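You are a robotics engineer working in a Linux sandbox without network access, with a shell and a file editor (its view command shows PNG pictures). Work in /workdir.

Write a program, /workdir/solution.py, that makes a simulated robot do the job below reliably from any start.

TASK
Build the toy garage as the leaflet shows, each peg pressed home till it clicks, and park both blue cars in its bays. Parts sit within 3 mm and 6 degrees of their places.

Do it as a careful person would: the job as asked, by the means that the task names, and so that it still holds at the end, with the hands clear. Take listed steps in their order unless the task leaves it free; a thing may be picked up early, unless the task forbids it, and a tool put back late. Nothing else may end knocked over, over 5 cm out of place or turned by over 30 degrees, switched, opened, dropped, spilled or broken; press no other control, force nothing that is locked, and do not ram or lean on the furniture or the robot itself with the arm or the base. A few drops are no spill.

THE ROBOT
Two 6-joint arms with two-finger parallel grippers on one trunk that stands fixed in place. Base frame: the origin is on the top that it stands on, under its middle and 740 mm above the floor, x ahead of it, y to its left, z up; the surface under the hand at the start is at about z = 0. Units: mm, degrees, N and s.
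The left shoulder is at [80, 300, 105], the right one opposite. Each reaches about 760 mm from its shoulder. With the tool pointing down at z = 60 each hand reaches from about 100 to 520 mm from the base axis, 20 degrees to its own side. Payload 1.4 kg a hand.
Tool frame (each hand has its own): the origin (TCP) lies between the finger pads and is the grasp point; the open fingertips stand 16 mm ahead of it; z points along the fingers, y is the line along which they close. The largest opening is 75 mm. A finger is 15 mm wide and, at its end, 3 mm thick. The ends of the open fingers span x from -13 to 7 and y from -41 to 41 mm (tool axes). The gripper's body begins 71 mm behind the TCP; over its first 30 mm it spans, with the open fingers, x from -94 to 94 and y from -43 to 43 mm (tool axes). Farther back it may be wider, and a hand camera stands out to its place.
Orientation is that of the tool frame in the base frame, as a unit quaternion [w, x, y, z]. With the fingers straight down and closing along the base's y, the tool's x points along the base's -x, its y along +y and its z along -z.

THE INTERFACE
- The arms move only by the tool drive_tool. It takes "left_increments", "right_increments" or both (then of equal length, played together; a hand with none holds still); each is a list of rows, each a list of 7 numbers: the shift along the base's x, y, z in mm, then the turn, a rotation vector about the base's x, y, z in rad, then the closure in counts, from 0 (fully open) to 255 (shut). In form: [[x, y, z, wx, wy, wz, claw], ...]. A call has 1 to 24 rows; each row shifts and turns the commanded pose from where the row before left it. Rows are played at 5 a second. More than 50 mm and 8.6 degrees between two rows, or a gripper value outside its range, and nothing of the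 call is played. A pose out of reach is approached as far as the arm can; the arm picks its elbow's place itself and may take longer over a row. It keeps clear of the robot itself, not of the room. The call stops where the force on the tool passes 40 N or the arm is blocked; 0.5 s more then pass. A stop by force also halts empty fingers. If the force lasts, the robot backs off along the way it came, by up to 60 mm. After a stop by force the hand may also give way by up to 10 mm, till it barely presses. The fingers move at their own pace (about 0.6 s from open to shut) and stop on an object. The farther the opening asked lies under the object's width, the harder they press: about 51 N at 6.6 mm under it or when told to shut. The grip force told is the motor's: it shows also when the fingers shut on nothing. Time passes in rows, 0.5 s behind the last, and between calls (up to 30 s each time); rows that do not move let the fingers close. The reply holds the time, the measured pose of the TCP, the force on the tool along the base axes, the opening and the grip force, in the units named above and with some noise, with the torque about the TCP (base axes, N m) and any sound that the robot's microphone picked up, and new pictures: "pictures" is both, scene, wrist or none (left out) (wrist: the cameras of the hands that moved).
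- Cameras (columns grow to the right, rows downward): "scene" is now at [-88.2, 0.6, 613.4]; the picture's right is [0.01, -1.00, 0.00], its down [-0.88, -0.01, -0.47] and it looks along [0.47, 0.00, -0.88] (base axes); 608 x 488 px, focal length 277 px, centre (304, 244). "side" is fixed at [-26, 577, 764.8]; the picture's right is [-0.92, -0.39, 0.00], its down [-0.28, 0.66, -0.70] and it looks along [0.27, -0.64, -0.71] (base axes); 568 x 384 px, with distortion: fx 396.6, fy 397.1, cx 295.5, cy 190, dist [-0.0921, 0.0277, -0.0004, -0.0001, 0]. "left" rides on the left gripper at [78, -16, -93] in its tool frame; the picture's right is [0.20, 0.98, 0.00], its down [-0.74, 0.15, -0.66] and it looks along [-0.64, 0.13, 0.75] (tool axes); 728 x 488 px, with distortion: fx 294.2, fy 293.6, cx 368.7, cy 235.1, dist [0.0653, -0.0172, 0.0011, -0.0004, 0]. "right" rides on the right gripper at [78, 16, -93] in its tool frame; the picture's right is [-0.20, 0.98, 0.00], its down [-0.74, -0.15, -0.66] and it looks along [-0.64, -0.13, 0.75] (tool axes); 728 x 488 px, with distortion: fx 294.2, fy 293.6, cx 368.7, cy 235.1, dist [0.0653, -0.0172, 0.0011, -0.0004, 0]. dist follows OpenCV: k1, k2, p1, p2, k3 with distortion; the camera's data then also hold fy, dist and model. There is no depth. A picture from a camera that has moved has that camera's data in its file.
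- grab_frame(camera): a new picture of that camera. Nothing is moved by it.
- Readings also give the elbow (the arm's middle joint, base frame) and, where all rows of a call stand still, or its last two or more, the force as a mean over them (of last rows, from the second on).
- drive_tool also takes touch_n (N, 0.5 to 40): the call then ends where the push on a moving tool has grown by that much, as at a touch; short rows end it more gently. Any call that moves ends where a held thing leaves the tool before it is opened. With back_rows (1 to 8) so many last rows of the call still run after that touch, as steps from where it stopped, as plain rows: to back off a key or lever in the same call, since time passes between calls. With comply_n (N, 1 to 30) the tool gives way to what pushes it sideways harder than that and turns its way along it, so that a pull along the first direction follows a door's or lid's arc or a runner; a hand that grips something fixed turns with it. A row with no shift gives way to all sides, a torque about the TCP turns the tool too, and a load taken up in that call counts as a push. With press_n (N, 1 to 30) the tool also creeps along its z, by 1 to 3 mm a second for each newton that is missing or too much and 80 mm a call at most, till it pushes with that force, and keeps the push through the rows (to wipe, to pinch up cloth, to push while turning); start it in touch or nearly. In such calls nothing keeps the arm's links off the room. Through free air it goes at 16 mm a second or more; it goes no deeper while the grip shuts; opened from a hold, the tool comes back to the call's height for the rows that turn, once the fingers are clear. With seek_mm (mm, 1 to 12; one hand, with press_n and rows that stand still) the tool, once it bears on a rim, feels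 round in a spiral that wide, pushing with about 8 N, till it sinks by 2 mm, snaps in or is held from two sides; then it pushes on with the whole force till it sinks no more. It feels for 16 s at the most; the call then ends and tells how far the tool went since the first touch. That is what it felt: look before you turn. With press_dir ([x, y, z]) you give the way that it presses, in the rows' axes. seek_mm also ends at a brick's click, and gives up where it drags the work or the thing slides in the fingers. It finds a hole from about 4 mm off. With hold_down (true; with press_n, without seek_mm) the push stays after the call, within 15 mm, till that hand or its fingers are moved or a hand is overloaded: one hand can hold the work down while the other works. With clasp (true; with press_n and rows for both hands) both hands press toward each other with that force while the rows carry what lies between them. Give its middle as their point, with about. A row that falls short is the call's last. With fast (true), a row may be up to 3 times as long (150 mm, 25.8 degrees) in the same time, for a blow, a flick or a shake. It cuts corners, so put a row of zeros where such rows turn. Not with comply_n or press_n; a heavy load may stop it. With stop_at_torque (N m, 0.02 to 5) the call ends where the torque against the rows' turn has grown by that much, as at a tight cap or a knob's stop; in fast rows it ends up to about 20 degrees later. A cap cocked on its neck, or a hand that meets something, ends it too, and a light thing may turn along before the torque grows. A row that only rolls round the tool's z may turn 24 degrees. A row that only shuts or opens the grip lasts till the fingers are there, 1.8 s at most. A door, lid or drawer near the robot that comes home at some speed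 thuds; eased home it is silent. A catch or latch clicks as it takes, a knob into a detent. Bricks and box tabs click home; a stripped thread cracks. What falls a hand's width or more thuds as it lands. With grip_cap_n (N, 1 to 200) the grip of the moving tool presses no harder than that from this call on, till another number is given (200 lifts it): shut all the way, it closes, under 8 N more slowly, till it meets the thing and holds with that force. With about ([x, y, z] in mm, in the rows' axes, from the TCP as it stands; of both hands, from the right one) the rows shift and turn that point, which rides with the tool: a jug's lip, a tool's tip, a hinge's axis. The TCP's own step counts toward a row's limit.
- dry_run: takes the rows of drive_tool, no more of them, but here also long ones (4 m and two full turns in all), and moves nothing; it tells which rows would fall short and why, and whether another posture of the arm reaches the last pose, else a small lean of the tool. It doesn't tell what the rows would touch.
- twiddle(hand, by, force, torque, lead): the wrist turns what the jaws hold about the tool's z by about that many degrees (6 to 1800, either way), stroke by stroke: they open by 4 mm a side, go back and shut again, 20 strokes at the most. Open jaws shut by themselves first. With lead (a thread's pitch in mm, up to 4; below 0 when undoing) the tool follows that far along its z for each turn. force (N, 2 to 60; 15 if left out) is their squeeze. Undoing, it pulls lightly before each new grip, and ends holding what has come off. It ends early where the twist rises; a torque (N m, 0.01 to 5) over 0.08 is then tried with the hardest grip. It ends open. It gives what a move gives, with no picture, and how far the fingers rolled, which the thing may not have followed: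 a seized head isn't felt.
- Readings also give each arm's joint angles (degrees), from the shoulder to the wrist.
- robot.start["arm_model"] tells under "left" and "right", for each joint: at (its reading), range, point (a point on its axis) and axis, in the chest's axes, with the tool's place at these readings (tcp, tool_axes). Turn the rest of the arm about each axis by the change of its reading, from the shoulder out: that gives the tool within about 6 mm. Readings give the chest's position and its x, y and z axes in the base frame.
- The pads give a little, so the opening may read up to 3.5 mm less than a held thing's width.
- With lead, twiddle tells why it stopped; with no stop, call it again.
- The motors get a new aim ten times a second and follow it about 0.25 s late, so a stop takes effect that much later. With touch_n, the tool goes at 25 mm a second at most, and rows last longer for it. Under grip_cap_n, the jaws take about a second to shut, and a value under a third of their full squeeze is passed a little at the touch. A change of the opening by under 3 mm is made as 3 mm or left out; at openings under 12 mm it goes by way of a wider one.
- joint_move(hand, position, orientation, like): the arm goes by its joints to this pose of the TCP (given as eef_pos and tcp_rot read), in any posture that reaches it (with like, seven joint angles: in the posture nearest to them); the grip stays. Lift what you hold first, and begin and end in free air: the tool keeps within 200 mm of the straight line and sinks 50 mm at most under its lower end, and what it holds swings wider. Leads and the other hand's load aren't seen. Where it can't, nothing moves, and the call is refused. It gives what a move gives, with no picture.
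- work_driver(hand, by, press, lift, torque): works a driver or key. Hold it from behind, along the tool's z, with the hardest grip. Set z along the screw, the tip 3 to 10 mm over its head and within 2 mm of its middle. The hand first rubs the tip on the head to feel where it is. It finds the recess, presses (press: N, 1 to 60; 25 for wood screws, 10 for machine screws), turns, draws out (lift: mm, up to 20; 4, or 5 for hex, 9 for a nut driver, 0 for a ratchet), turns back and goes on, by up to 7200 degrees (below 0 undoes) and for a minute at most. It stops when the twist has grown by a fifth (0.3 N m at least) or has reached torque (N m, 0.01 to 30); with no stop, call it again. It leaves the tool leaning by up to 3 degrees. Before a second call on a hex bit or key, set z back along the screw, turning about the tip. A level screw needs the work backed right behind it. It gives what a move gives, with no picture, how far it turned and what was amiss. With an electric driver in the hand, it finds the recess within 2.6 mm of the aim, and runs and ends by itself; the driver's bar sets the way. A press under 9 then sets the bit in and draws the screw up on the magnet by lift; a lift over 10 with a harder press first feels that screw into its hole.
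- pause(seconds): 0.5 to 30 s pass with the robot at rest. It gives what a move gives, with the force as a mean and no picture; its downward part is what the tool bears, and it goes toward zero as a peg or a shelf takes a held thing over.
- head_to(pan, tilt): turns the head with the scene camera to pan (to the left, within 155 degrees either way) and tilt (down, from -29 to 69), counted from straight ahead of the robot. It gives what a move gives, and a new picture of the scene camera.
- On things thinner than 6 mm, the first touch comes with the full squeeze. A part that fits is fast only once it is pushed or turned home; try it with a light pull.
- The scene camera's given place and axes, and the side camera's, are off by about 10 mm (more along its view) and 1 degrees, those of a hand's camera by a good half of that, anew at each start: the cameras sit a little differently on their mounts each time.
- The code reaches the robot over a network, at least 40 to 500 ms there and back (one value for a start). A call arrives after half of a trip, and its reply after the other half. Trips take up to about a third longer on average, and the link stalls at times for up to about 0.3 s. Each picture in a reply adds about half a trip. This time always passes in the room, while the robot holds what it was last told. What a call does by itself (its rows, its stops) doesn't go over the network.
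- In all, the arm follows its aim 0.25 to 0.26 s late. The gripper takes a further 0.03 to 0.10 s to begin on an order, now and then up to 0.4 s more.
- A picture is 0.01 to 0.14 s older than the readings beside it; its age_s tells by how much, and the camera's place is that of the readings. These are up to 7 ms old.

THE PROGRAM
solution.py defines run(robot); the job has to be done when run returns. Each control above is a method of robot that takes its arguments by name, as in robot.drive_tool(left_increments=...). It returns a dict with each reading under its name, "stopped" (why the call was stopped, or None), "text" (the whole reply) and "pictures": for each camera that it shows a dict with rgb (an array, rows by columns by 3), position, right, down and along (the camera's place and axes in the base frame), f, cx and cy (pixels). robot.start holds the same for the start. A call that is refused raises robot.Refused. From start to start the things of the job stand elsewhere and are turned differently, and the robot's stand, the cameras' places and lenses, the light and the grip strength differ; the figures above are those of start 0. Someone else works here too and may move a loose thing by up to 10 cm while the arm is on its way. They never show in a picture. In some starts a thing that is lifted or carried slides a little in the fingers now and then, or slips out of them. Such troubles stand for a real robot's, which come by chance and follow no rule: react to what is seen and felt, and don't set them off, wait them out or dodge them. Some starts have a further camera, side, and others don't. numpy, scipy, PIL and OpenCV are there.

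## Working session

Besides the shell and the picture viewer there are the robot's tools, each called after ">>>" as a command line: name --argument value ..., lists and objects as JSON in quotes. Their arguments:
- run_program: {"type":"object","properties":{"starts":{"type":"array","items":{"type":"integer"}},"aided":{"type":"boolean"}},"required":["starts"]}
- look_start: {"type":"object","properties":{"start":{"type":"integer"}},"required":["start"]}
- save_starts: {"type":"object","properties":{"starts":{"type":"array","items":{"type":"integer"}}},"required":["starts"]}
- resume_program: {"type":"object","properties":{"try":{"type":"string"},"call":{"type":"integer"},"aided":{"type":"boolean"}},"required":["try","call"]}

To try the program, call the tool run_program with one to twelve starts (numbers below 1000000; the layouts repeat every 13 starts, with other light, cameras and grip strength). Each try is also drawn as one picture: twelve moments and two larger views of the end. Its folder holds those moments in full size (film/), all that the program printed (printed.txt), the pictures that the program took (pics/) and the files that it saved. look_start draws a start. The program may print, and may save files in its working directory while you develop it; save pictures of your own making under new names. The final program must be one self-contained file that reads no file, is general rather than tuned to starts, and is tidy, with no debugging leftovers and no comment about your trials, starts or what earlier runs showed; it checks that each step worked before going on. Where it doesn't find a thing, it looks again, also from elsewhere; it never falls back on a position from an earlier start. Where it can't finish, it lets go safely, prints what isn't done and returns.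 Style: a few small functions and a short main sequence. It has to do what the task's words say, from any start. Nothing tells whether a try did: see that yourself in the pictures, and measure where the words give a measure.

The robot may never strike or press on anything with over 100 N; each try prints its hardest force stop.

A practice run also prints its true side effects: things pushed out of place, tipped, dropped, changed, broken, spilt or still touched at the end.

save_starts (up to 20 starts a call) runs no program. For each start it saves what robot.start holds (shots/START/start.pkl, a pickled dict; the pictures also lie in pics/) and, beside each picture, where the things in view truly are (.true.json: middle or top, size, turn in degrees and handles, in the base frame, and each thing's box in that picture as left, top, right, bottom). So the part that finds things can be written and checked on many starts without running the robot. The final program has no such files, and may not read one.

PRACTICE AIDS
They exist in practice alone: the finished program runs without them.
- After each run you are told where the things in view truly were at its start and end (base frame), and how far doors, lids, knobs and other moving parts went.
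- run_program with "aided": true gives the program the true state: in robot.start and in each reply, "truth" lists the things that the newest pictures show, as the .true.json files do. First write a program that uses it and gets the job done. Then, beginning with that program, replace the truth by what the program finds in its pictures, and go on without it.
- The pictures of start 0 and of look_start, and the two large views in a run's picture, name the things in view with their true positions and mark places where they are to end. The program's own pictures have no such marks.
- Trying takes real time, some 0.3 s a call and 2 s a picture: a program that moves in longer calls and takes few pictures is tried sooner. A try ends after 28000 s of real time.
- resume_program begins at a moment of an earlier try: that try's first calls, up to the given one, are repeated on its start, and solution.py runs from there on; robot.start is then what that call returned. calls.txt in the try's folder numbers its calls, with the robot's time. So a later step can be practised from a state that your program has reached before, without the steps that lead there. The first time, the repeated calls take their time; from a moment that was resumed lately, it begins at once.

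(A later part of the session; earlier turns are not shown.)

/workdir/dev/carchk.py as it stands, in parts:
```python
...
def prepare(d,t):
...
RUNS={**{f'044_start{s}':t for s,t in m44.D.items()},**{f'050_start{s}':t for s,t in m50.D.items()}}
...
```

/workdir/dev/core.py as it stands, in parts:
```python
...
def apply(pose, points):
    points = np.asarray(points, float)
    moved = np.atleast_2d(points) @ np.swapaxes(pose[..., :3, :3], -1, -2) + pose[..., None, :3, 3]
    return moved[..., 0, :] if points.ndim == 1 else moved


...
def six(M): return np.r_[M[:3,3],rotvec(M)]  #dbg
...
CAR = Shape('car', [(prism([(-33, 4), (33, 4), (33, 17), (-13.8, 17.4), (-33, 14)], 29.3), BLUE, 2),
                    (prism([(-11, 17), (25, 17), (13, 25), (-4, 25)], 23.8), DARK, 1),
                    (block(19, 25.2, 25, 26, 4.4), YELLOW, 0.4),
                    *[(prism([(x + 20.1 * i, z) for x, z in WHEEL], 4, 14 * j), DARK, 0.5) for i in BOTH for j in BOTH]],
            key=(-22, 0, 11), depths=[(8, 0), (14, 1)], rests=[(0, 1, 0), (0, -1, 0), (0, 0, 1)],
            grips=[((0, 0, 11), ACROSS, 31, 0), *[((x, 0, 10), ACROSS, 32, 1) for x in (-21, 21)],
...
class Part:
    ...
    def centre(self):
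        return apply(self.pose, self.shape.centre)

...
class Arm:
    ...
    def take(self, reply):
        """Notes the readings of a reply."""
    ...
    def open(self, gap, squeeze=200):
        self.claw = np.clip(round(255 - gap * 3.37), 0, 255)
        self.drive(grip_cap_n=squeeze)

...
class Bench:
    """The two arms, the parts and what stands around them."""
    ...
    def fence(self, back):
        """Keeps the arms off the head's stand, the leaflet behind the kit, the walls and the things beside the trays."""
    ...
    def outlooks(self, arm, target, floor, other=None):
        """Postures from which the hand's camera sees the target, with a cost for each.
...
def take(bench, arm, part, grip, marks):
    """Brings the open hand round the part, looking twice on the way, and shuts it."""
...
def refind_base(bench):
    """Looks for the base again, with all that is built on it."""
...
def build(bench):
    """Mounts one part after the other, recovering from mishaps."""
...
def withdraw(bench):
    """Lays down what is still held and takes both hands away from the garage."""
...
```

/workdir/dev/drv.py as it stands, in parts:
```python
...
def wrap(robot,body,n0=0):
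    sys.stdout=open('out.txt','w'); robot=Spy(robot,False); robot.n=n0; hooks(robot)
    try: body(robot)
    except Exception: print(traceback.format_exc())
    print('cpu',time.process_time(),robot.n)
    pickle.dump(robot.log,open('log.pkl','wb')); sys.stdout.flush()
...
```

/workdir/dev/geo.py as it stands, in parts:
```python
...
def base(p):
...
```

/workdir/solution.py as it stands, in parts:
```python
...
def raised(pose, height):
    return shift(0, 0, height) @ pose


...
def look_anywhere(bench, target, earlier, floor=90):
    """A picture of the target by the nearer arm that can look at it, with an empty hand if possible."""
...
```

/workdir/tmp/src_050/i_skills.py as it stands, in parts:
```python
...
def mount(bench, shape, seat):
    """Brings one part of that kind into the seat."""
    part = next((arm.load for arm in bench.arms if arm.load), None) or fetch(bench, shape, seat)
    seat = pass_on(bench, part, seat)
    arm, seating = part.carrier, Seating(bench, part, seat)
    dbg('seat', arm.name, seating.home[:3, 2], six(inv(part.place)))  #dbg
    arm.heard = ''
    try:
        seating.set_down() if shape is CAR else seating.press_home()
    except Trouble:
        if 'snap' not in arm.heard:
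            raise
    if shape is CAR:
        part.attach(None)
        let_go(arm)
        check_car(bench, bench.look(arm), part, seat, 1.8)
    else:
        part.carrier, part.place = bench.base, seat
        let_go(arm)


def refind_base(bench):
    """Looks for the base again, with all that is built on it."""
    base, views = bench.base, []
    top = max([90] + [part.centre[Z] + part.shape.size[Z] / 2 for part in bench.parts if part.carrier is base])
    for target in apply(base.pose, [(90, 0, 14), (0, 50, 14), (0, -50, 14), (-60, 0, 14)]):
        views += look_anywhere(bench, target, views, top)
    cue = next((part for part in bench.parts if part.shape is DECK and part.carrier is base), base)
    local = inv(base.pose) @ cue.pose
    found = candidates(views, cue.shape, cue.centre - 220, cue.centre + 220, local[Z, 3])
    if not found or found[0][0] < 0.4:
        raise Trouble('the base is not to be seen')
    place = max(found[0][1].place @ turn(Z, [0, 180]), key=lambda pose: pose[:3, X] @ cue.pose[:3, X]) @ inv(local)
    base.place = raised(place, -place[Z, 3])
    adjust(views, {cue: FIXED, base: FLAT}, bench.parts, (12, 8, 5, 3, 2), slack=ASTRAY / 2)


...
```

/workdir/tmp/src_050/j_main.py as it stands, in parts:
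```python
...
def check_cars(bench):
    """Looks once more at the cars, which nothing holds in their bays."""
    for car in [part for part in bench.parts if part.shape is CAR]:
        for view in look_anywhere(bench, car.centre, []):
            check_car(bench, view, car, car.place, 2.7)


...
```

```bash
cd /workdir; sed -i 's/check_car(bench, view, car, car.place, 2.7)/check_car(bench, view, car, car.place, 2.1)/' src/j_main.py; sed -i 's/check_car(bench, bench.look(arm), part, seat, 1.8)/check_car(bench, bench.look(arm), part, seat, 1.6)/' src/i_skills.py; diff -r src tmp/src_050; python build.py; tail -4 runs/050_start171/calls.txt; grep -n "class Bench" -A30 src/f_room.py; cmp solution.py tmp/final_050.py
```

```text
diff -r src/i_skills.py tmp/src_050/i_skills.py
415c415
<         check_car(bench, bench.look(arm), part, seat, 1.6)
---
>         check_car(bench, bench.look(arm), part, seat, 1.8)
diff -r src/j_main.py tmp/src_050/j_main.py
31c31
<             check_car(bench, view, car, car.place, 2.1)
---
>             check_car(bench, view, car, car.place, 2.7)
1495 2156.9 s dry_run
1496 2162.7 s drive_tool
1497 2163.0 s dry_run
1498 2164.8 s drive_tool
52:class Bench:
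53-    """The two arms, the parts and what stands around them."""
54-
55-    def __init__(self, robot):
56-        self.robot, self.parts, self.base, self.rng = robot, [], None, np.random.default_rng(0)
57-        self.mishaps, self.patience, self.tried = 0, 40, []
58-        self.arms = left, right = [Arm(robot, 'left', 1), Arm(robot, 'right', -1)]
59-        left.mate, right.mate = right, left
60-
61-    def fence(self, back):
62-        """Keeps the arms off the head's stand, the leaflet behind the kit, the walls and the things beside the trays."""
63-        self.room = Solids([lathe([(55, -50), (55, 70)]), lathe([(45, 70)]) + lathe([(50, 520)], -155),
64-                            block(200, 170, 500, 750, -110),
65-                            prism([(back, 0), (back + 165, 255), (900, 255), (900, -50), (back, -50)], 520, self.middle),
66-                            block(200, 3000, -50, 900, back + 340), block(3000, 200, -50, 900, 0, self.middle - 770),
67-                            block(900, 1000, -50, 85, 630, self.middle + 935)])
68-        for arm in self.arms:
69-            choices = PARKED + np.outer([50, 35, 20, 0], [arm.side, 0, 0, 0, 0, 0])
70-            middles, radii = body_balls(arm, choices, hand_balls(75))
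71-            arm.parked = choices[np.minimum((self.room.distance(middles) - radii).min(1), 50).argmax()]
72-
73-    def clearance(self, arm, q, hand, floor=4, ignore=None, other=None):
74-        """How far the arm with these hand balls stays from everything, in each posture; 50 at most."""
75-        middles, radii = body_balls(arm, q, hand)
76-        rim = np.full(len(radii), 10.0)
77-        rim[:70] = np.tile(np.interp(FINGER_BALLS[:, Z], [-34, -4, 9], [10, 0, -3]), 2)
78-        rim[len(hand_balls(0)):hand.shape[-2]], rim[-4:] = 0, -60
79-        room = np.minimum(middles[..., Z] - radii - rim - np.asarray(floor)[..., None], 50)
80-        room = np.minimum(room, self.room.distance(middles) - radii)
81-        mate = arm.mate
82-        for owner in self.arms:
```

```bash
cd /workdir; cat dev/dv.py | head -70; cat src/g_plan.py | sed -n 1,150p
```

```text
import os; os.environ['OMP_NUM_THREADS']='1'; os.environ['OPENBLAS_NUM_THREADS']='1'
import pickle, time, json, sys
from core import *
import core
cv2.setNumThreads(1)
np.set_printoptions(precision=2, suppress=True, linewidth=190)
def save(f,im): cv2.imwrite(f if '/' in f else '/workdir/tmp/'+f,np.ascontiguousarray(im[:,:,::-1]))
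def grid(ims,c):
    H=max(i.shape[0] for i in ims);W=max(i.shape[1] for i in ims)
    ims=[cv2.copyMakeBorder(i,0,H-i.shape[0]+2,0,W-i.shape[1]+2,0) for i in ims]
    while len(ims)%c: ims.append(ims[0]*0)
    return np.vstack([np.hstack(ims[k:k+c]) for k in range(0,len(ims),c)])
def draw(v,parts,k=1,mask=True):
    im=v.rgb.copy()
    if mask: m=v.free<110; im[m]=im[m]//2+np.array([40,0,40],np.uint8)
    im=cv2.resize(im,None,fx=k,fy=k,interpolation=cv2.INTER_CUBIC)
    for p in parts:
        pts,al,col,out=visible_edges(v,p,parts)
        for u,o in zip(v.pixel(pts),out): cv2.circle(im,tuple(np.round((u+.5)*k-.5).astype(int)),int(k>1.5),(0,255,255) if o==1 else (255,0,255) if o>.2 else (255,255,0),-1)
    return im
class Fake:
    def __init__(s,r): s.start=r
KINDS={'garage base':BASE,'parking deck':DECK,'mini coupe':CAR,'fuel pump':PUMP,'pillar':PILLAR,'garage ramp':RAMP,'lamp post':LAMP,'parking sign':SIGN,'railing':RAIL}
def truth_part(t,sg=1):
    S=KINDS[t['name']]; return Part(S,shift(*t['centre'])@turn(Z,t['yaw'])@turn(X,sg*t['tilt'])@shift(*-S.centre))
def six(M): return np.r_[M[:3,3],rotvec(M)]
class Spy:
    """Wraps the robot; logs each call."""
    def __init__(s,robot,keep=True):
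        s.r=robot; s.start=robot.start; s.Refused=robot.Refused; s.log=[('start',{},robot.start)]; s.keep=keep; s.n=0; s.truth=robot.start.get('truth'); s.last=robot.start
    def __getattr__(s,name):
        f=getattr(s.r,name)
        def g(**k):
            r=f(**k); s.n+=1
            if name=='dry_run': s.log.append((name,{},dict(text=r['text'],pictures={}))); return r
            s.last=r
            if r.get('truth'): s.truth=r['truth']
            s.log.append((name,k,r if s.keep else dict(r,pictures={c:dict(p,rgb=None) for c,p in r['pictures'].items()}))); return r
        return g
class Replay:
    def __init__(s,log): s.log=log; s.k=0; s.start=log[0][2]
    def __getattr__(s,name):
        def g(**k):
            s.k+=1; assert s.log[s.k][0]==name,(s.k,name,s.log[s.k][0]); return s.log[s.k][2]
        return g
import glob
def truth_of(s): return json.load(open(glob.glob(f'/workdir/shots/{s%13}/pics/*scene*true.json')[0]))['things']
def rebuild(log):
    bench=Bench(Fake(log[0][2])); views=[]
    for name,k,r in log[1:]:
        if name=='drive_tool':
            for a in bench.arms:
                if a.name+'_increments' in k: a.take(r)
        if k.get('pictures'):
            a=bench.arms['right_increments' in k]; views.append(bench.view(a,a.picture))
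        if name=='grab_frame':
            a=bench.arms[k['camera']=='right']; views.append(bench.view(a,r['pictures'][a.name]))
    return bench,views
def compare(parts,T,show=True):
    "rigidly aligned (planar) errors against truth"
    pr=[]
    for p in parts:
        c=[t for t in T if KINDS[t['name']] is p.shape]; t=min(c,key=lambda t:norm(p.centre-t['centre'])); pr.append((p,t))
    A=np.array([p.centre for p,t in pr]); B=np.array([t['centre'] for p,t in pr]); ok=norm(A-B)<35
    a,b=A[ok,:2]-A[ok,:2].mean(0),B[ok,:2]-B[ok,:2].mean(0); ang=np.degrees(np.arctan2((a[:,0]*b[:,1]-a[:,1]*b[:,0]).sum(),(a*b).sum()))
    M=shift(*B[ok,:2].mean(0))@turn(Z,ang)@shift(*-A[ok,:2].mean(0))
    out=[]
    for p,t in pr:
        e=apply(M,p.centre)-t['centre']; d=min(distance_between(p.shape,M@p.pose,truth_part(t,sg).pose[None])[0] for sg in (1,-1))
        out.append((p,e,d))
# ---------------------------------------------------------------- choosing grasps

PLAY = 13  # by how much the fingers are wider than the part on their way in and out
BACK_OFF = shift(0, 0, -np.array([0, 20, 40, 60]))
HAND_OVER_COST = 5
SLIPS = twist([(0, 0, 0.5, 0, 0, 0), (2.5, 0, 2, 0, 1.5, 0), (-2.5, 0, 1, 0, -1.5, 0)])  # how a grasp may go amiss


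def swept_balls(gap):
    """The hand's balls with the fingers open, and those of the fingers' ends when they are shut on the part."""
    return np.concatenate([hand_balls(gap), hand_balls(gap - PLAY)[..., np.r_[:22, 35:57], :]], -2)


def pad_frame(point, closing):
    """A frame at a grip's point, its y along the line on which the fingers close."""
    across, frame = unit(np.cross(closing, (0, 0, -1) if abs(closing[Z]) < 0.5 else (0, 1, 0))), shift(*point)
    frame[:3, :3] = np.c_[across, closing, np.cross(across, closing)]
    return frame


def usual_grips(shape):
    """Poses of the tool all round each of the part's grips, with their width and cost."""
    for point, closing, width, cost in shape.grips:
        around = (pad_frame(point, closing) @ turn(Y, np.arange(0, 360, 15))[:, None] @ turn(Z, [0, 180])).reshape(-1, 4, 4)
        for depth, extra in shape.depths:
            yield around @ shift(0, 0, -depth), width, cost + extra


def odd_grips(part, rng, count=4000):
    """The same from above, for a part in a tight spot: slid and tipped at random, so long as both pads bear on it."""
    shape = part.shape
    for point, closing, width, cost in shape.grips:
        x, z, depth = rng.uniform(-1, 1, (3, count)) * [[0.4 * shape.radius], [0.4 * shape.radius], [5]]
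        poses = (pad_frame(point, closing) @ shift(x, 0, z) @ turn(Y, rng.uniform(0, 360, count))
                 @ turn(Z, rng.choice([0, 180], count)) @ shift(0, 0, -8 - depth))
        poses = poses[(part.pose @ poses)[:, Z, Z] < -0.3]
        pads = np.mgrid[-5:5:3, -1:2:2, 2:15:3].reshape(3, -1).T * [1, 0.3 * width, 1]
        bearing = (shape.solids.distance(apply(poses, pads)) < 0).reshape(-1, 4, 2, 5).sum((1, 3)).min(1)
        yield poses[bearing >= 4], width, cost + 0.6 * shape.radius / bearing[bearing >= 4]


class Grasps:
    """Ways to hold one kind of part: the tool's pose in the part's frame, the width, the opening and a cost."""

    def __init__(self, shape, grips, play):
        found = []
        for poses, width, cost in grips:
            shut, wide = hand_balls(width + 1), hand_balls(min(width + play, 75))
            fits = (shape.solids.distance(apply(poses, shut[:, :3])) - shut[:, 3]).min(1) > -0.2
            room = (shape.solids.distance(apply(poses[:, None] @ BACK_OFF, wide[:, :3])) - wide[:, 3]).min((1, 2))
            sights = unit(apply(poses, (78, 0, -93)) - shape.centre)
            end_on = np.maximum(0.7 - norm(shape.size * np.sqrt(1 - sights ** 2)) / norm(shape.size), 0)
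            costs = cost + np.maximum(4 - room, 0) / 3 + 12 * end_on
            found.append([values[fits & (room > 0.8)] for values in (poses, np.full(len(poses), width), costs)])
        self.poses, self.widths, self.costs = map(np.concatenate, zip(*found))
        self.gaps, self.known_pairs = np.minimum(self.widths + play, 75), None

    def __getitem__(self, number):
        return self.poses[number], self.widths[number], self.gaps[number]

    def meeting(self, pose, gap, among=slice(None)):
        """The cost of a hand-over between a hand at that pose and one with each of the grasps."""
        own, others = swept_balls(gap), inv(pose) @ self.poses[among]
        k = np.flatnonzero(others[:, Z, Z] < 0.5)
        balls = swept_balls(self.gaps[among][k])
        room = np.zeros(len(others))
        room[k] = apart(apply(others[k], balls[..., :3]), balls[..., 3], own[:, :3], own[:, 3]).min(1, initial=50)
        return np.where(room > 2.5, HAND_OVER_COST + (np.maximum(10.5 - room, 0) / 2.7) ** 2, np.inf)

    def pairs(self):
        if self.known_pairs is None:
            self.known_pairs = np.full((len(self.poses),) * 2, np.inf)
            for k, (pose, gap) in enumerate(zip(self.poses, self.gaps)):
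                self.known_pairs[k, k:] = self.known_pairs[k:, k] = self.meeting(pose, gap, slice(k, None))
        return self.known_pairs


def squeeze(room, ample, scant):
    """The cost of having so little room: none if ample, steep under scant, and no way at all well under that."""
    return np.where(room > scant - 2.5, (np.maximum(ample - room, 0) / (ample - scant) * 1.5) ** 2
                    + 3 * np.maximum(scant - room, 0) ** 2, np.inf)


def cramped(q):
    """The cost of being near the joints' limits somewhere on each way."""
    return squeeze(slack_of(q).min(-1), 9, 0.5)


def unsteady(q):
    """The cost of a straight way on which the joints have far to turn or the arm is nearly stretched."""
    turned = abs(q[..., -1, :] - q[..., 0, :]).sum(-1)
    return np.nan_to_num((np.maximum(turned - 45, 0) / 20) ** 2 + (np.maximum(60 - q[..., 0, 2], 0) / 18) ** 2)


def stop_costs(bench, arm, part, tools, gaps, floor):
    """The cost of coming to each of the tool poses with open fingers, of shutting them and of lifting from there."""
    strict = arm.solve(np.stack([tools, raised(tools, 13)], 1))
    costs = cramped(strict) + (1 + tools[:, Z, Z]) * 2
    k = np.flatnonzero(np.isfinite(costs))
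    if len(k):
        q = arm.solve(np.concatenate([tools[k, None] @ BACK_OFF, raised(tools[k], 35)[:, None]], 1), LEAN)
        room = np.minimum(bench.clearance(arm, np.nan_to_num(q), hand_balls(gaps[k])[:, None], floor, part).min(1),
                          bench.clearance(arm, np.nan_to_num(q[:, 0]), hand_balls(gaps[k] - PLAY), floor, part))
        costs[k] += squeeze(room, 8, 2.5) + unsteady(q[:, :4]) + np.where(slack_of(q).min(1) > -1.5, 0, np.inf)
    return costs, strict[:, 0]


def press_costs(arm, q, point):
    """The cost of pushing down on the point from each posture: the more the arm gives, the higher."""
    frames = arm.frames(q)
    pressing = q + strain(frames, point, -25 * UPRIGHT)
    give = norm(arm.frames(pressing)[-1][..., :3, 3] - frames[-1][..., :3, 3])
    room = off_column(arm, *body_balls(arm, pressing, hand_balls(20))).min(-1)
    costs = (give / 55) ** 2 + (np.maximum(give - 85, 0) / 10) ** 2 + (np.maximum(25 - room, 0) / 8) ** 2
    return cramped(pressing[:, None] * 0.95) + np.nan_to_num(costs)


def seat_costs(bench, arm, part, seat, grasps, gaps):
    """The cost of bringing the part home with each grasp, for each of its turns that look alike."""
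    poses = seat @ part.shape.turns[:, None]
    tools = (poses @ grasps).reshape(-1, 4, 4)
    costs, q = stop_costs(bench, arm, part, tools, np.tile(gaps, len(poses)), 4)
    if part.shape not in (CAR, DECK):
        socket = apply(seat, part.shape.socket)
        costs += press_costs(arm, q, socket)
        costs += (norm(apply(tools, (0, 0, 6))[:, :2] - socket[:2]) / max(12, part.shape.radius / 3)) ** 2
        fingers = hand_balls(np.tile(gaps, len(poses)) - PLAY)[:, :70]
        spare = (apply(tools, fingers[..., :3])[..., Z] - fingers[..., 3]).min(1) - socket[Z]
        costs += squeeze(spare - bench.mishaps / 2, 8, 4.5)
    return costs.reshape(len(poses), -1)


def costs_to_go(bench, part, seat, hand_overs):
    """For each arm and grasp, the least cost of getting the part into the seat with up to so many hand-overs."""
    grasps = GRASPS[part.shape]
    costs = np.array([[seat_costs(bench, arm, part, seat, grasps.poses @ slip, grasps.gaps) for arm in bench.arms]
                      for slip in SLIPS])
    costs = np.minimum(costs, costs[0] + 25).mean(0).min(1) + 1.5 * grasps.costs
    for _ in range(hand_overs):
        costs = np.minimum(costs, (grasps.pairs() + costs[::-1, None]).min(2) + grasps.costs)
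    return costs


def pick_costs(bench, arm, part, grasps):
    """The cost of taking the part up with each of the grasps; higher near those that have just failed."""
    tools = part.pose @ grasps.poses
    costs = stop_costs(bench, arm, part, tools, grasps.gaps, part.lowest)[0]
    for tool in [tool for tried, tool in bench.tried if tried is arm]:
        costs += 1 + 6 * np.exp(-(norm(apply(tools, (78, 0, -93)) - apply(tool, (78, 0, -93))) / 50) ** 2)
    return costs + bench.rng.random(len(costs)) * bench.mishaps / 2
```

```bash
cd /workdir; wc -l runs/050_start1*/calls.txt; ls runs/050_start171/film; cat runs/050_start171/pics/1560_left.json | head -c 600; echo; tail -30 runs/050_start162/calls.txt; ls runs/050_start162/pics | grep png | sort -n | tail -4;  ls runs/050_start165/pics | grep png | sort -n | tail -4
```

```text
  1329 runs/050_start160/calls.txt
  1498 runs/050_start161/calls.txt
  1271 runs/050_start162/calls.txt
  1891 runs/050_start163/calls.txt
  1413 runs/050_start164/calls.txt
  1223 runs/050_start165/calls.txt
  1479 runs/050_start166/calls.txt
  1423 runs/050_start170/calls.txt
  1498 runs/050_start171/calls.txt
  1475 runs/050_start172/calls.txt
 14500 total
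00_0s.png
01_40s.png
02_91s.png
03_208s.png
04_322s.png
05_492s.png
06_796s.png
07_981s.png
08_1217s.png
09_1498s.png
10_1843s.png
11_2165s.png
{"position": [397.0, 259.7, 282.6], "right": [0.9413, -0.2348, 0.2426], "down": [-0.3183, -0.8565, 0.4062], "along": [0.1125, -0.4595, -0.881], "f": 294.2, "cx": 368.7, "cy": 235.1, "fy": 293.6, "dist": [0.0653, -0.0172, 0.0011, -0.0004, 0], "model": "radial", "age_s": 0.051}
1242 1532.0 s drive_tool
1243 1533.6 s dry_run
1244 1535.8 s drive_tool
1245 1535.9 s dry_run
1246 1536.7 s drive_tool
1247 1538.0 s dry_run
1248 1539.7 s drive_tool
1249 1539.9 s dry_run
1250 1541.8 s drive_tool
1251 1541.9 s dry_run
1252 1543.7 s drive_tool
1253 1544.9 s drive_tool
1254 1546.1 s drive_tool
1255 1547.5 s drive_tool
1256 1548.6 s drive_tool
1257 1549.6 s drive_tool
1258 1549.7 s dry_run
1259 1550.5 s drive_tool
1260 1550.6 s dry_run
1261 1554.4 s drive_tool
1262 1554.6 s dry_run
1263 1556.3 s drive_tool
1264 1556.4 s dry_run
1265 1557.2 s drive_tool
1266 1558.9 s dry_run
1267 1561.5 s drive_tool
1268 1561.6 s dry_run
1269 1562.4 s drive_tool
1270 1563.9 s dry_run
1271 1568.0 s drive_tool
1301_left.png
1305_left.png
1325_left.png
1329_left.png
1242_right.png
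1244_left.png
1274_right.png
1278_right.png
```

```bash
cd /workdir; cat > dev/repark.py <<'E'
import sys; sys.path.insert(0,'/workdir/dev')
import core
keep=core.dbg
from carchk import *
core.dbg=keep
RUN='050_start171'
def body(robot):
    old,cars=prepare(RUN,RUNS[RUN]); bench=Bench(robot); bench.parts,bench.base,bench.middle=old.parts,old.base,old.middle; bench.fence(440)
    for a,o in zip(bench.arms,old.arms):
        a.mount,a.errors=o.mount,o.errors; s=robot.start
        a.take(robot.joint_move(hand=a.name,position=s[a.name+'_eef_pos'],orientation=s[a.name+'_tcp_rot'],like=s[a.name+'_joint angles'])); 
    for a in bench.arms: a.aim=a.q; a.open(75)
    refind_base(bench); print(six(bench.base.pose))
    check=core.check_car; todo=[p for p in bench.parts if p.shape is CAR]
    def strict(bench,view,car,seat,allowed):
        force=car in todo
        if force: todo.remove(car)
        check(bench,view,car,seat,-1 if force else allowed)
    core.check_car=strict
    build(bench); withdraw(bench)
def run(robot): wrap(robot,body)
E
cp dev/repark.py solution.py
```

```text
(no output)
```

>>> resume_program --try "050_start171" --call 1498

```text
start 171: the program ran to its end; ended at 2170 s after 6 calls; force stops 0; side effects: none; picture: runs/051_start171/film.png
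truly, at the start (base frame, mm): garage base middle [393.0, 190.0, 12.0], turned -98.0 degrees; parking deck middle [400.0, 490.0, 25.0], turned -90.0 degrees; mini coupe middle [240.0, -50.0, 17.0], turned -90.0 degrees; mini coupe middle [263.0, -195.0, 17.0], turned -32.0 degrees; fuel pump middle [385.0, -121.0, 12.0], turned -178.0 degrees; fuel pump middle [412.0, -214.0, 13.0], turned 94.0 degrees; pillar middle [465.0, -18.0, 45.0], turned -90.0 degrees; pillar middle [465.0, -76.0, 45.0], turned -90.0 degrees; pillar middle [465.0, -134.0, 45.0], turned -90.0 degrees; pillar middle [465.0, -192.0, 45.0], turned -90.0 degrees; garage ramp middle [252.0, 516.0, 28.0], turned -77.0 degrees; lamp post middle [400.0, -18.0, 38.0], turned -90.0 degrees; lamp post middle [400.0, -76.0, 38.0], turned -90.0 degrees; parking sign middle [330.0, -192.0, 36.0], turned -90.0 degrees; railing middle [202.0, 40.0, 5.0], turned -1.0 degrees; railing middle [220.0, -126.0, 9.0], turned 100.0 degrees
truly, at the end (base frame, mm): garage base middle [396.0, 190.0, 12.0], turned -99.0 degrees; parking deck middle [405.0, 251.0, 95.0], turned -98.0 degrees; mini coupe middle [438.0, 247.0, 103.0], turned -99.0 degrees; mini coupe middle [374.0, 254.0, 103.0], turned -99.0 degrees; fuel pump middle [409.0, 274.0, 37.0], turned -99.0 degrees; fuel pump middle [402.0, 227.0, 37.0], turned 81.0 degrees; pillar middle [463.0, 180.0, 55.0], turned -9.0 degrees; pillar middle [348.0, 321.0, 55.0], turned -9.0 degrees; pillar middle [329.0, 201.0, 55.0], turned -99.0 degrees; garage ramp middle [385.0, 115.0, 55.0], turned -99.0 degrees; lamp post middle [455.0, 306.0, 124.0], turned -8.0 degrees; lamp post middle [373.0, 318.0, 124.0], turned -8.0 degrees; parking sign middle [414.0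, 312.0, 122.0], turned 81.0 degrees; railing middle [476.0, 240.0, 102.0], turned 82.0 degrees; railing middle [334.0, 261.0, 102.0], turned -98.0 degrees; deck tray middle [350.0, 490.0, 7.0], turned -90.0 degrees
```

```bash
cd /workdir; cp tmp/final_050.py solution.py; cat runs/051_start171/out.txt
```

```text
Traceback (most recent call last):
  File "/workdir/dev/drv.py", line 48, in wrap
    try: body(robot)
         ~~~~^^^^^^^
  File "solution.py", line 13, in body
    refind_base(bench); print(six(bench.base.pose))
    ~~~~~~~~~~~^^^^^^^
  File "/workdir/dev/core.py", line 2112, in refind_base
    raise Trouble('the base is not to be seen')
core.Trouble: the base is not to be seen

cpu 2.64497825 6
```

```bash
cd /workdir; sed -n 84,230p src/f_room.py; cat runs/051_start171/calls.txt | tail -8; ls runs/051_start171 runs/051_start171/pics
```

```text
        beside, sizes = body_balls(mate, mate.parked if other is None else other, hand_balls(mate.gap))
        near = np.minimum.reduce([norm(middles - beside[k]) for k in (0, 86, -8, -3)]) < radii + 190
        each = np.broadcast_to(radii, near.shape)
        room[near] = np.minimum(room[near], apart(middles[near], each[near], beside, sizes))
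        for part in self.parts:
            if part is not ignore and part.carrier is not arm:
                near = ((middles - part.centre) ** 2).sum(-1) < (part.shape.radius + radii + 35) ** 2
                distance = part.shape.berth.distance(apply(inv(part.pose), middles[near]))
                room[near] = np.minimum(room[near], distance - each[near])
        return np.minimum(room.min(-1), outreach(q) - 40)

    def laden(self, arm):
        """The hand's balls as it is now, with what it holds."""
        load = arm.load
        points = apply(load.place, np.r_[load.shape.points[:70], load.shape.box]) if load else np.zeros((0, 3))
        return np.r_[hand_balls(arm.gap), np.c_[points, np.ones(len(points))]]

    def route(self, arm, goal, floor=4):
        """Two postures by way of which the arm gets to the goal with room to spare; after mishaps, the way varies."""
        rng, hand, ends = self.rng, self.laden(arm), np.array([arm.lagging, goal])
        other = arm.mate.lagging
        first, last = self.clearance(arm, ends, hand, floor, other=other)
        shares = np.r_[np.arange(0, 1, 1 / 7), np.arange(1, 2, 1 / 20), np.linspace(2, 3, 8)]
        blend = np.maximum(1 - abs(shares[:, None] - np.arange(4)), 0)
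        drawn = arm.solve(arm.frames(ends)[-1] @ shift(0, 0, -50), LEAN)
        lifts = np.mgrid[0:37:12, 0:37:12].reshape(2, -1).T[..., None] * SHOULDER
        vias = np.r_[ends - lifts, np.where(slack_of(drawn)[:, None] > 0, drawn, ends) - lifts[[0, 1, 4, 5, 8, 9]]]
        for spread in (1, 1, 0.7, 0.7, 0.5, 0.5, 0.3, 0.3, 0):
            vias = np.clip(vias, np.minimum(JOINT_LOW, ends), np.maximum(JOINT_HIGH, ends))
            ways = blend @ np.insert(vias, [0, 2], ends, axis=1)
            gone = np.cumsum(norm(np.diff(arm.frames(ways)[-1][..., :3, 3], axis=1, prepend=np.tile(
                arm.pose[:3, 3], (len(ways), 1, 1)))), axis=1)
            left = gone[:, -1:] - gone
            height = np.maximum(floor, np.minimum(75, 0.4 * np.minimum(gone, left) - 15))
            wanted = np.minimum(30, np.minimum(first + 0.25 * gone, last + 0.25 * left)) - 3
            lack = np.maximum(wanted - self.clearance(arm, ways, hand, height, other=other), 0)
            length = gone[:, -1] + abs(np.diff(ways, axis=1)).sum((1, 2)) + 40 * self.mishaps * rng.random(len(ways))
            best = (length + 40 * lack.max(1) + 5 * lack.sum(1)).argmin()
            if lack[best].max() < 3 or not spread:
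                break
            vias = vias[best] + np.r_[np.zeros((1, 2, 6)), rng.normal(size=(24, 2, 6)) * spread * [12, 12, 15, 20, 20, 30]
                                      * (rng.random((24, 2, 6)) < 0.5)]
        if self.clearance(arm, ways[best], hand, floor, other=other).min() < min(first, last, 12) - 3:
            raise Trouble(f'no free way for the {arm.name} arm')
        return vias[best]

    def travel(self, arm, goal, floor=4):
        """Moves the arm to the goal; where no direct way is found, by way of its parked posture, if that is free."""
        if abs(goal - arm.lagging).max() > 2.5:
            arm.forget()
            try:
                vias = self.route(arm, goal, floor)
            except Trouble:
                room = self.clearance(arm, arm.parked[None], self.laden(arm), other=arm.mate.lagging)[0]
                if goal is arm.parked or room < 30:
                    raise
                self.travel(arm, arm.parked, floor)
                vias = self.route(arm, goal, floor)
            arm.follow([*vias, goal], 36)

    def park(self, arm):
        self.travel(arm, arm.parked)

    def view(self, arm, picture):
        balls = [np.column_stack(body_balls(a, a.lagging, hand_balls(a.gap)))[-7 if a is arm else 0:] for a in self.arms]
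        columns = [(60, 300 * side, z, 45) for side in BOTH for z in (20, 70, 120)] + [(0, 0, 20, 58), (-10, 0, 90, 40)]
        return View(picture, arm, np.concatenate([*balls, columns]))

    def look(self, arm):
        arm.drive(pictures='wrist')
        dbg_state(self, arm)  #dbg
        return self.view(arm, arm.picture)

    def outlooks(self, arm, target, floor, other=None):
        """Postures from which the hand's camera sees the target, with a cost for each.

        Beside the other arm in a given posture there is less choice, so that slanting views count too.
        """
        most_slant, askance, count, room = (48, 0, 1500, 35) if other is None else (72, 1, 20000, 32)
        azimuth, slant, roll, distance, pan, tilt = self.rng.uniform(
            [0, 0, 0, 190, -30, -10], [360, most_slant, 360, 360 + 40 * askance, 30, 26], (count, 6)).T
        cameras = shift(*target) @ turn(Z, azimuth) @ turn(Y, 180 + slant) @ turn(Z, roll) @ shift(0, 0, -distance)
        q = arm.solve(cameras @ turn(Y, askance * pan) @ turn(X, askance * tilt - 20) @ inv(arm.camera))
        k = np.flatnonzero(slack_of(q) > 6)
        k = k[self.clearance(arm, q[k], self.laden(arm), floor, other=other) > room] if len(k) else k
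        return q[k], (distance[k] / 220) ** 2 + (slant[k] / most_slant) ** 2

    def unhidden(self, holder, points, eye):
        """Which of the points neither an arm, nor what it holds, nor the garage hides from the eye."""
        middles, radii = body_balls(holder, holder.lagging, hand_balls(holder.gap))
        along = (middles - eye) @ unit(points - eye).T
        aside = norm(middles - eye)[:, None] ** 2 - along ** 2
        hidden = ((aside < (radii[:, None] + 2.5) ** 2) & (along < norm(points - eye))).any(0)
        for part in self.parts:
            if part.carrier:
                hidden |= part.shape.solids.hides(*(apply(inv(part.pose), p) for p in (points, eye)))
        return ~hidden


1497 2163.0 s dry_run
1498 2164.8 s drive_tool
1499 2165.8 s joint_move
1500 2166.7 s joint_move
1501 2167.0 s dry_run
1502 2168.6 s drive_tool
1503 2168.9 s dry_run
1504 2170.0 s drive_tool
runs/051_start171:
calls.txt
film
film.png
log.pkl
out.txt
printed.txt
solution.pyls: cannot access 'runs/051_start171/pics': No such file or directory
```

```bash
cd /workdir/dev; cat > outl.py <<'E'
from carchk import *
for d in RUNS:
    if d.startswith('044') and int(d[-3:]) not in (141,142,143): continue
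    bench,cars=prepare(d,RUNS[d]); base=bench.base
    top=max([90]+[p.centre[Z]+p.shape.size[Z]/2 for p in bench.parts if p.carrier is base]); out=f'{d} {base.centre[:2]} top {top:.0f}'
    for z in (14,top-76):
        out+=' | '+' '.join('%d/%d'%tuple(len(bench.outlooks(a,t,top)[0]) for a in bench.arms) for t in apply(base.pose,[(90,0,z),(0,50,z),(0,-50,z),(-60,0,z)]))
    out+=' | cars '+' '.join('%d/%d'%tuple(len(bench.outlooks(a,c.centre,90)[0]) for a in bench.arms) for c in bench.parts if c.shape is CAR)
    print(out,flush=True)
E
time python outl.py
```

```text
044_start141 [ 264.49 -187.18] top 158 | 0/0 0/0 0/0 0/0 | 0/0 0/0 0/0 0/0 | cars 15/0 24/0
044_start142 [ 307.04 -193.52] top 158 | 0/0 0/0 1/0 0/0 | 0/0 0/0 5/0 4/0 | cars 28/51 23/46
044_start143 [252.31  -2.63] top 158 | 0/0 0/0 0/0 0/0 | 0/0 0/0 0/0 0/0 | cars 32/17 45/11
050_start160 [301.18 199.37] top 158 | 0/4 0/0 0/2 0/0 | 0/16 0/5 0/7 0/4 | cars 2/27 16/15
050_start161 [308.76 199.85] top 158 | 0/0 0/0 0/0 0/0 | 0/0 0/0 0/0 0/0 | cars 44/15 75/33
050_start162 [296.02 262.92] top 158 | 0/0 0/0 0/0 0/0 | 0/5 0/0 0/1 0/0 | cars 4/14 32/6
050_start163 [240.51 128.93] top 158 | 0/0 0/2 0/2 0/2 | 0/14 0/15 0/11 2/14 | cars 24/29 48/46
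050_start164 [296.08 231.32] top 158 | 0/0 0/0 0/0 0/0 | 0/3 0/5 0/1 0/4 | cars 57/15 68/29
050_start165 [219.15 -85.1 ] top 158 | 0/0 0/0 0/0 0/0 | 0/0 0/0 0/0 0/0 | cars 38/43 48/38
050_start166 [332.73 193.8 ] top 158 | 0/0 0/0 0/0 0/0 | 0/0 0/0 0/0 0/0 | cars 53/16 40/30
050_start170 [319.61 208.1 ] top 158 | 0/1 0/0 0/0 0/0 | 0/5 0/3 0/1 0/1 | cars 40/13 56/26
050_start171 [396.12 190.32] top 158 | 0/0 0/0 0/0 0/0 | 0/10 0/0 0/1 0/0 | cars 38/15 70/6
050_start172 [320.69 213.15] top 158 | 0/0 0/0 0/0 0/0 | 0/5 0/3 0/12 0/7 | cars 1/43 0/22
real	0m6.429s
user	0m6.147s
sys	0m0.188s
```

```bash
cd /workdir/dev; cat > outl.py <<'E'
from carchk import *
for d in RUNS:
    if d.startswith('044') and int(d[-3:]) not in (141,142,143): continue
    bench,cars=prepare(d,RUNS[d]); base=bench.base; out=f'{d[-3:]}'
    for top,z in ((90,14),(110,14),(110,82),(125,82),(135,82)):
        out+=' | '+' '.join('%2d'%max(len(bench.outlooks(a,t,top)[0]) for a in bench.arms) for t in apply(base.pose,[(90,0,z),(0,50,z),(0,-50,z),(-60,0,z)]))
    print(out,flush=True)
E
time python outl.py; grep -n "def body_balls" -A16 ../src/f_room.py; grep -n "def candidates" -A40 ../src/e_find.py
```

```text
141 | 51 25 27 13 | 30 13 17  7 | 42 31 20 18 | 38 27 24 18 | 28 24 16 13
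142 | 13 32 31 60 | 10 23 23 32 | 20 32 33 43 | 17 26 32 42 | 15 12 23 24
143 | 44 29 37 20 | 30 18 34 21 | 49 37 44 34 | 49 30 37 30 | 34 31 31 25
160 | 55 26 21 19 | 28 19 15  6 | 44 43 27 13 | 43 39 23 12 | 30 21 25 13
161 | 37 45 24 48 | 21 30  9 31 | 36 50 36 48 | 48 38 19 38 | 15 31 16 27
162 | 44 30 16  8 | 19 33  6  3 | 39 51 17 13 | 42 30 14  9 | 17 24 14  4
163 | 34 37 23 29 | 22 35 15 15 | 39 49 33 39 | 31 30 27 31 | 23 40 28 25
164 |  9 31 34 59 |  7 19 20 34 | 13 38 35 50 | 15 19 13 45 |  6 17  8 25
165 | 27 19 43 34 | 24 13 33 26 | 35 38 51 55 | 23 36 35 37 | 22 27 31 30
166 | 46 18 62 33 |  8 13 26 26 | 41 25 65 52 | 33 14 27 29 | 16  9 34 25
170 | 35 33 14 39 | 19 14  6 15 | 42 42 17 32 | 39 25 13 25 | 17 14 14 20
171 | 48 35 43 38 | 39 38 23 27 | 54 64 42 51 | 51 46 24 47 | 41 40 28 32
172 | 37  5 28 15 | 39  8 13  9 | 64 22 33 23 | 48 15 29 21 | 34 12 29 14
32:def body_balls(arm, q, hand):
33-    """Middles and radii of the balls that fill the hand and the arm in these postures."""
34-    frames = arm.frames(q)
35-    groups = [(frames[-1], hand)] + [(frames[k], np.array(balls)) for k, balls in LINK_BALLS.items()]
36-    return (np.concatenate([apply(frame, balls[..., :3]) for frame, balls in groups], -2),
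37-            np.concatenate([balls[..., 3].reshape(-1, balls.shape[-2])[0] for _, balls in groups]))
38-
39-
40-def apart(middles, radii, other_middles, other_radii):
41-    """How far each ball is from the nearest of the others."""
42-    a, b = middles.astype(np.float32), other_middles.astype(np.float32)
43-    squares = (a * a).sum(-1)[..., None] - 2 * a @ b.T + (b * b).sum(-1)
44-    return (np.sqrt(np.maximum(squares, 0)) - other_radii.astype(np.float32)).min(-1) - radii
45-
46-
47-def off_column(arm, middles, radii):
48-    """How far the balls beyond the upper arm are from that arm's foot."""
196:def candidates(views, shape, low, high, floor, taken=(), most=6):
197-    """The likeliest parts of a kind at that height between two corners (x, y), so many for each way it can rest."""
198-    step, found = max(2.5, shape.radius / 14), []
199-    cells = np.mgrid[low[X]:high[X]:step, low[Y]:high[Y]:step, floor:floor + 1].reshape(3, -1).T
200-    for rest in shape.rests:
201-        keys = cells + apply(rest, shape.key)
202-        tinted, seen = votes(views, shape.tint, keys)
203-        k = np.flatnonzero(tinted / seen > 0.5)
204-        for part in taken:
205-            k = k[part.shape.solids.distance(apply(inv(part.pose), keys[k])) > 2]
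206-        k = k[np.argsort(-(tinted / (seen + 1))[k])[:2500]]
207-        upright = abs(rest[Z, Z]) > 0.999
208-        yaws = np.arange(0, 360 / (len(shape.turns) if upright else 1), np.clip(350 / shape.radius, 4, 12))
209-        poses = (shift(*cells[k].T)[:, None] @ turn(Z, yaws) @ rest).reshape(-1, 4, 4)
210-        for count, kept in ((10, 3000), (40, 500)):
211-            poses = poses[np.argsort(-match(views, shape, poses, count, step))[:kept]] if len(poses) else poses
212-        for _ in range(most):
213-            if len(poses):
214-                found.append(snap(views, Part(shape, poses[0]), [step, step, step * 0.7, 0, 0, 5], step))
215-                poses = poses[distance_between(shape, poses[0], poses) > 3 * step + 2]
216-    return sorted(found, key=first, reverse=True)
217-
218-
219-def leaning(views, found):
220-    """Other poses for parts that were found lying flat: after a fall they may lean on an edge."""
221-    others = []
222-    for count, scale in ((None, 1), (4, 0.5)):
223-        for score, part in sorted(found + others, key=first, reverse=True)[:count]:
224-            if score > 0.15:
225-                reach = scale * part.shape.radius / 8
226-                others.append(snap(views, part, np.r_[[reach] * 3, scale * np.array([15, 15, 10])], 1.15 * reach, 2))
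227-    return others
228-
229-
230-def right_way_round(views, part):
231-    """Turns a plate that looks nearly alike both ways so that its pegs and paint lie where the views show them."""
232-    def agreement(pose):
233-        total, spots = 0, apply(pose, part.shape.middles)
234-        for view in views:
235-            shades = view.colours[(slice(None), *view.index(apply(inv(view.pose), spots)))] / 255
236-            shades[GREY] = 1 - shades[part.shape.tint]
real	0m11.463s
user	0m11.265s
sys	0m0.180s
```

```bash
cd /workdir; python - <<'E'
p='src/i_skills.py'; s=open(p).read()
old="""    top = max([90] + [part.centre[Z] + part.shape.size[Z] / 2 for part in bench.parts if part.carrier is base])
    for target in apply(base.pose, [(90, 0, 14), (0, 50, 14), (0, -50, 14), (-60, 0, 14)]):
        views += look_anywhere(bench, target, views, top)
"""
new="""    top = max([90] + [part.centre[Z] + part.shape.size[Z] / 2 for part in bench.parts if part.carrier is base])
    for target in apply(raised(base.pose, top - 76), [(90, 0, 0), (0, 50, 0), (0, -50, 0), (-60, 0, 0)]):
        views += look_anywhere(bench, target, views, max(90, top - 25))
"""
assert old in s; open(p,'w').write(s.replace(old,new))
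E
python build.py; cp dev/repark.py solution.py
```

```text
(no output)
```

>>> resume_program --try "050_start171" --call 1498

```text
start 171: the program ran to its end; ended at 2471 s after 198 calls; force stops 0; side effects: none; picture: runs/052_start171/film.png
truly, at the start (base frame, mm): garage base middle [393.0, 190.0, 12.0], turned -98.0 degrees; parking deck middle [400.0, 490.0, 25.0], turned -90.0 degrees; mini coupe middle [240.0, -50.0, 17.0], turned -90.0 degrees; mini coupe middle [263.0, -195.0, 17.0], turned -32.0 degrees; fuel pump middle [385.0, -121.0, 12.0], turned -178.0 degrees; fuel pump middle [412.0, -214.0, 13.0], turned 94.0 degrees; pillar middle [465.0, -18.0, 45.0], turned -90.0 degrees; pillar middle [465.0, -76.0, 45.0], turned -90.0 degrees; pillar middle [465.0, -134.0, 45.0], turned -90.0 degrees; pillar middle [465.0, -192.0, 45.0], turned -90.0 degrees; garage ramp middle [252.0, 516.0, 28.0], turned -77.0 degrees; lamp post middle [400.0, -18.0, 38.0], turned -90.0 degrees; lamp post middle [400.0, -76.0, 38.0], turned -90.0 degrees; parking sign middle [330.0, -192.0, 36.0], turned -90.0 degrees; railing middle [202.0, 40.0, 5.0], turned -1.0 degrees; railing middle [220.0, -126.0, 9.0], turned 100.0 degrees
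truly, at the end (base frame, mm): garage base middle [396.0, 190.0, 12.0], turned -99.0 degrees; parking deck middle [405.0, 251.0, 95.0], turned -98.0 degrees; mini coupe middle [439.0, 246.0, 103.0], turned -98.0 degrees; mini coupe middle [372.0, 256.0, 103.0], turned -98.0 degrees; fuel pump middle [409.0, 274.0, 37.0], turned -99.0 degrees; pillar middle [482.0, 301.0, 55.0], turned -8.0 degrees; pillar middle [463.0, 180.0, 55.0], turned -9.0 degrees; pillar middle [348.0, 321.0, 55.0], turned -9.0 degrees; pillar middle [329.0, 201.0, 55.0], turned -99.0 degrees; garage ramp middle [385.0, 115.0, 55.0], turned -99.0 degrees; lamp post middle [455.0, 306.0, 124.0], turned -8.0 degrees; lamp post middle [373.0, 318.0, 124.0], turned -8.0 degrees; parking sign middle [414.0, 312.0, 122.0], turned 81.0 degrees; railing middle [476.0, 240.0, 102.0], turned 82.0 degrees; railing middle [334.0, 261.0, 102.0], turned -98.0 degrees; deck tray middle [350.0, 490.0, 7.0], turned -90.0 degrees
```

```bash
cd /workdir; cp tmp/final_050.py solution.py; grep -v "soft\|shut\|aimed\|  off\|load " runs/052_start171/out.txt | cut -c1-170 | head -70
```

```text
[393.06 190.48   0.     0.     0.   -98.39]
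    [30] look left [-0.53  0.58 -0.46  0.11  0.45  0.64] deck:0.65/181 sign:0.92/107 lamp:0.89/99 lamp:0.87/120 railing:1.00/51 railing:0.77/122
      track car [0.83 0.77 0.76 0.76 0.61] [ 2.08  1.15  0.53  0.21 -0.1  -0.8 ]
      flips [1.61 1.07 1.26 1.22 1.26]
  parked 0.8275664197783625 [ 1.46  1.68  0.3   0.21 -0.1  -0.8 ]
a car stands askew
== checkpoint 30 car cpu 4 clock 2208.5
pick car [369.74 254.13 103.3 ] left (np.int64(26), np.int64(39)) [ 0. -0. -1.]
  open 44.5 39
    [38] look left [-0.6   0.03 -0.46  0.01 -0.16  0.1 ] base:1.00/40 pump:0.00/0 pump:0.00/0 pillar:0.00/0 pillar:0.83/6 pillar:0.62/8 pillar:0.67/9 deck:0.63/160 sign:0
      track car [0.8  0.73 0.73 0.73 0.52] [-0.22 -0.41  1.02 -0.28  0.04 -0.05]
      flips [1.64 1.06 1.45 1.12 1.26]
  line [ 0.32 -1.51 -0.8   0.02 -0.42 -0.03] [ 0.2 -0.9  0.4]
    [42] look left [ 0.74 -0.15 -0.29  0.    0.19  0.04] base:0.83/29 pump:0.00/0 pump:0.00/0 pillar:0.30/10 pillar:0.71/7 pillar:0.00/0 pillar:0.67/9 deck:0.68/141 sign:
      track car [0.78 0.71 0.72 0.6  0.63] [-0.01 -0.32  0.41 -0.13  0.01 -0.01]
      flips [1.68 1.09 1.4  1.15 1.22]
  line [ 0.   -0.71 -0.43  0.14 -0.27 -0.29] [0.3 0.1 0.3]
  at grasp [ 0.   -0.71 -0.43  0.14 -0.27 -0.29] [0.3 0.1 0.3]
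  gap 27.7 26 [-0.3  0.7  0.3]
a car is not where it was
  search [380.   249.39  15.  ] 1 {'car': 1} 0
  search [370.05 255.35 103.65] 1 {'car': 1} 1
== checkpoint 66 car cpu 31 clock 2272.6
pick car [370.04 255.16 102.24] left (np.int64(26), np.int64(39)) [-0.01  0.01 -1.  ]
  open 44.7 39
    [72] look left [ 0.47 -0.42 -0.27  0.09 -0.06  0.04] base:1.00/7 pump:0.00/0 pump:0.00/0 pillar:0.89/9 pillar:0.33/9 pillar:0.56/9 pillar:0.00/0 deck:0.72/112 sign:1.
      track car [0.8  0.73 0.73 0.62 0.73] [ 1.18 -1.45 -0.29 -0.69 -0.68 -0.04]
      flips [1.68 1.1  1.38 1.14 1.12]
  line [-0.45  0.74  0.64 -0.35  0.13 -0.02] [-0.8  0.7  0.3]
    [76] look left [-0.54 -0.12 -0.1  -0.27  0.03  0.04] base:1.00/7 pump:0.00/0 pump:0.00/0 pillar:1.00/8 pillar:0.44/9 pillar:0.75/8 pillar:0.33/6 deck:0.64/101 sign:0.
      track car [0.8  0.74 0.74 0.74 0.5 ] [-0.31 -0.74  2.95 -0.22  0.25  0.03]
      flips [1.7  1.04 1.34 1.15 1.1 ]
  line [-0.26  0.65  2.11 -0.28  0.01 -0.15] [0.7 0.4 1.6]
  at grasp [-0.26  0.14 -0.85  0.29 -0.14 -1.03] [1.  0.1 0.5]
  gap 24.0 26 [ 0.5  0.5 -0.3]
      track car [0.8  0.72 0.72 0.71 0.73] [-0.25 -0.25 -0.1  -0.35  0.11  0.96]
      flips [1.64 1.14 1.35 1.19 1.03]
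  direct left [0.05]
seat left [ 0.01  0.   -1.  ] [   4.99   -0.25   35.45 -179.64   -1.5     0.38]
  watcher 296 [-271.06  -74.03  113.13] 1.0 0.41
    [100] look right [ 1.41 -0.23 -0.35  0.11 -0.04  0.22] deck:0.91/122 sign:0.98/130 lamp:0.91/104 lamp:0.88/24 car:0.73/51 railing:0.97/197 railing:0.98/64
    [102] look left [-0.31 -0.24 -0.12  0.25  0.08  0.2 ] deck:0.61/90 sign:0.96/55 lamp:0.91/82 lamp:0.91/104 car:0.37/104 railing:0.64/141 railing:0.84/173
      track car [0.78 0.7  0.69 0.69 0.66] [ 0.08 -0.46 -0.24 -0.71  0.09  0.8 ]
      flips [1.64 1.11 1.43 1.2  1.1 ]
      track car [0.83 0.75 0.75 0.75 0.75] [-1.28  4.66 -4.11  1.6   0.58 -0.  ]
      flips [1.66 1.45 1.34 1.17 1.21]
      cross 0.83 [ 0.   1.1 -0.8] [-0.05  0.84 -0.85]
    [106] look right [ 0.26  0.23 -0.15  0.05  0.01 -0.  ] deck:0.91/81 sign:0.95/85 lamp:0.86/101 car:0.63/95 railing:0.97/197 railing:0.98/90
    [108] look left [ 1.18  0.23 -0.16 -0.29  0.24 -0.14] deck:0.55/94 sign:1.00/26 lamp:0.84/90 lamp:0.89/108 car:0.48/128 railing:0.70/119 railing:0.78/177
      track car [0.76 0.7  0.68 0.69 0.65] [ 0.21 -0.39 -0.55 -0.5  -0.19  0.19]
      flips [1.68 1.11 1.51 1.16 1.1 ]
      track car [0.77 0.72 0.76 0.59 0.69] [-1.37 -1.38  0.31 -0.13 -0.1   0.15]
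      flips [1.63 1.34 1.28 1.17 1.12]
      cross 0.77 [-2.22 -0.19  0.33] [-0.17  0.38 -0.6 ]
  pecked [-0.1  -0.07  0.45] [-1.3  0.6  0.8]
    [120] look left [ 0.29  0.2  -0.62  0.23 -0.12  0.23] deck:0.75/110 sign:0.95/22 lamp:0.96/104 lamp:0.95/114 railing:0.89/99 railing:0.70/164
      track car [0.77 0.7  0.7  0.7  0.63] [-0.83  0.64 -0.41  0.03  0.05  0.22]
      flips [1.68 1.04 1.44 1.17 1.13]
  parked 0.7706538409383424 [-0.62  0.35 -0.38  0.03  0.05  0.22]
    [128] look left [-1.19  0.38 -0.04  0.02  0.14  0.54] deck:0.73/103 sign:1.00/7 lamp:0.87/98 railing:0.71/161 railing:0.73/154
      track car [0.83 0.75 0.76 0.66 0.58] [-0.77 -1.14  0.56 -0.11 -0.18 -0.52]
      flips [1.7  0.99 1.2  1.16 1.23]
  parked 0.8341335312251319 [-0.74 -0.41  0.31 -0.11 -0.18 -0.52]
a car stands askew
== checkpoint 128 car cpu 49 clock 2376.9
pick car [434.87 247.92 103.16] left (np.int64(31), np.int64(44)) [ 0.04  0.25 -0.97]
  open 43.9 44
    [134] look left [-0.59  0.67 -0.21 -0.04 -0.13  0.05] base:1.00/72 pump:0.00/0 pump:0.00/0 pillar:0.00/0 pillar:0.62/8 pillar:0.90/10 pillar:0.55/11 deck:0.72/123 sig
      track car [0.88 0.8  0.82 0.73 0.52] [ 0.31 -0.69 -0.14 -0.35 -0.15 -0.01]
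      flips [1.76 1.12 1.4  1.15 1.25]
```

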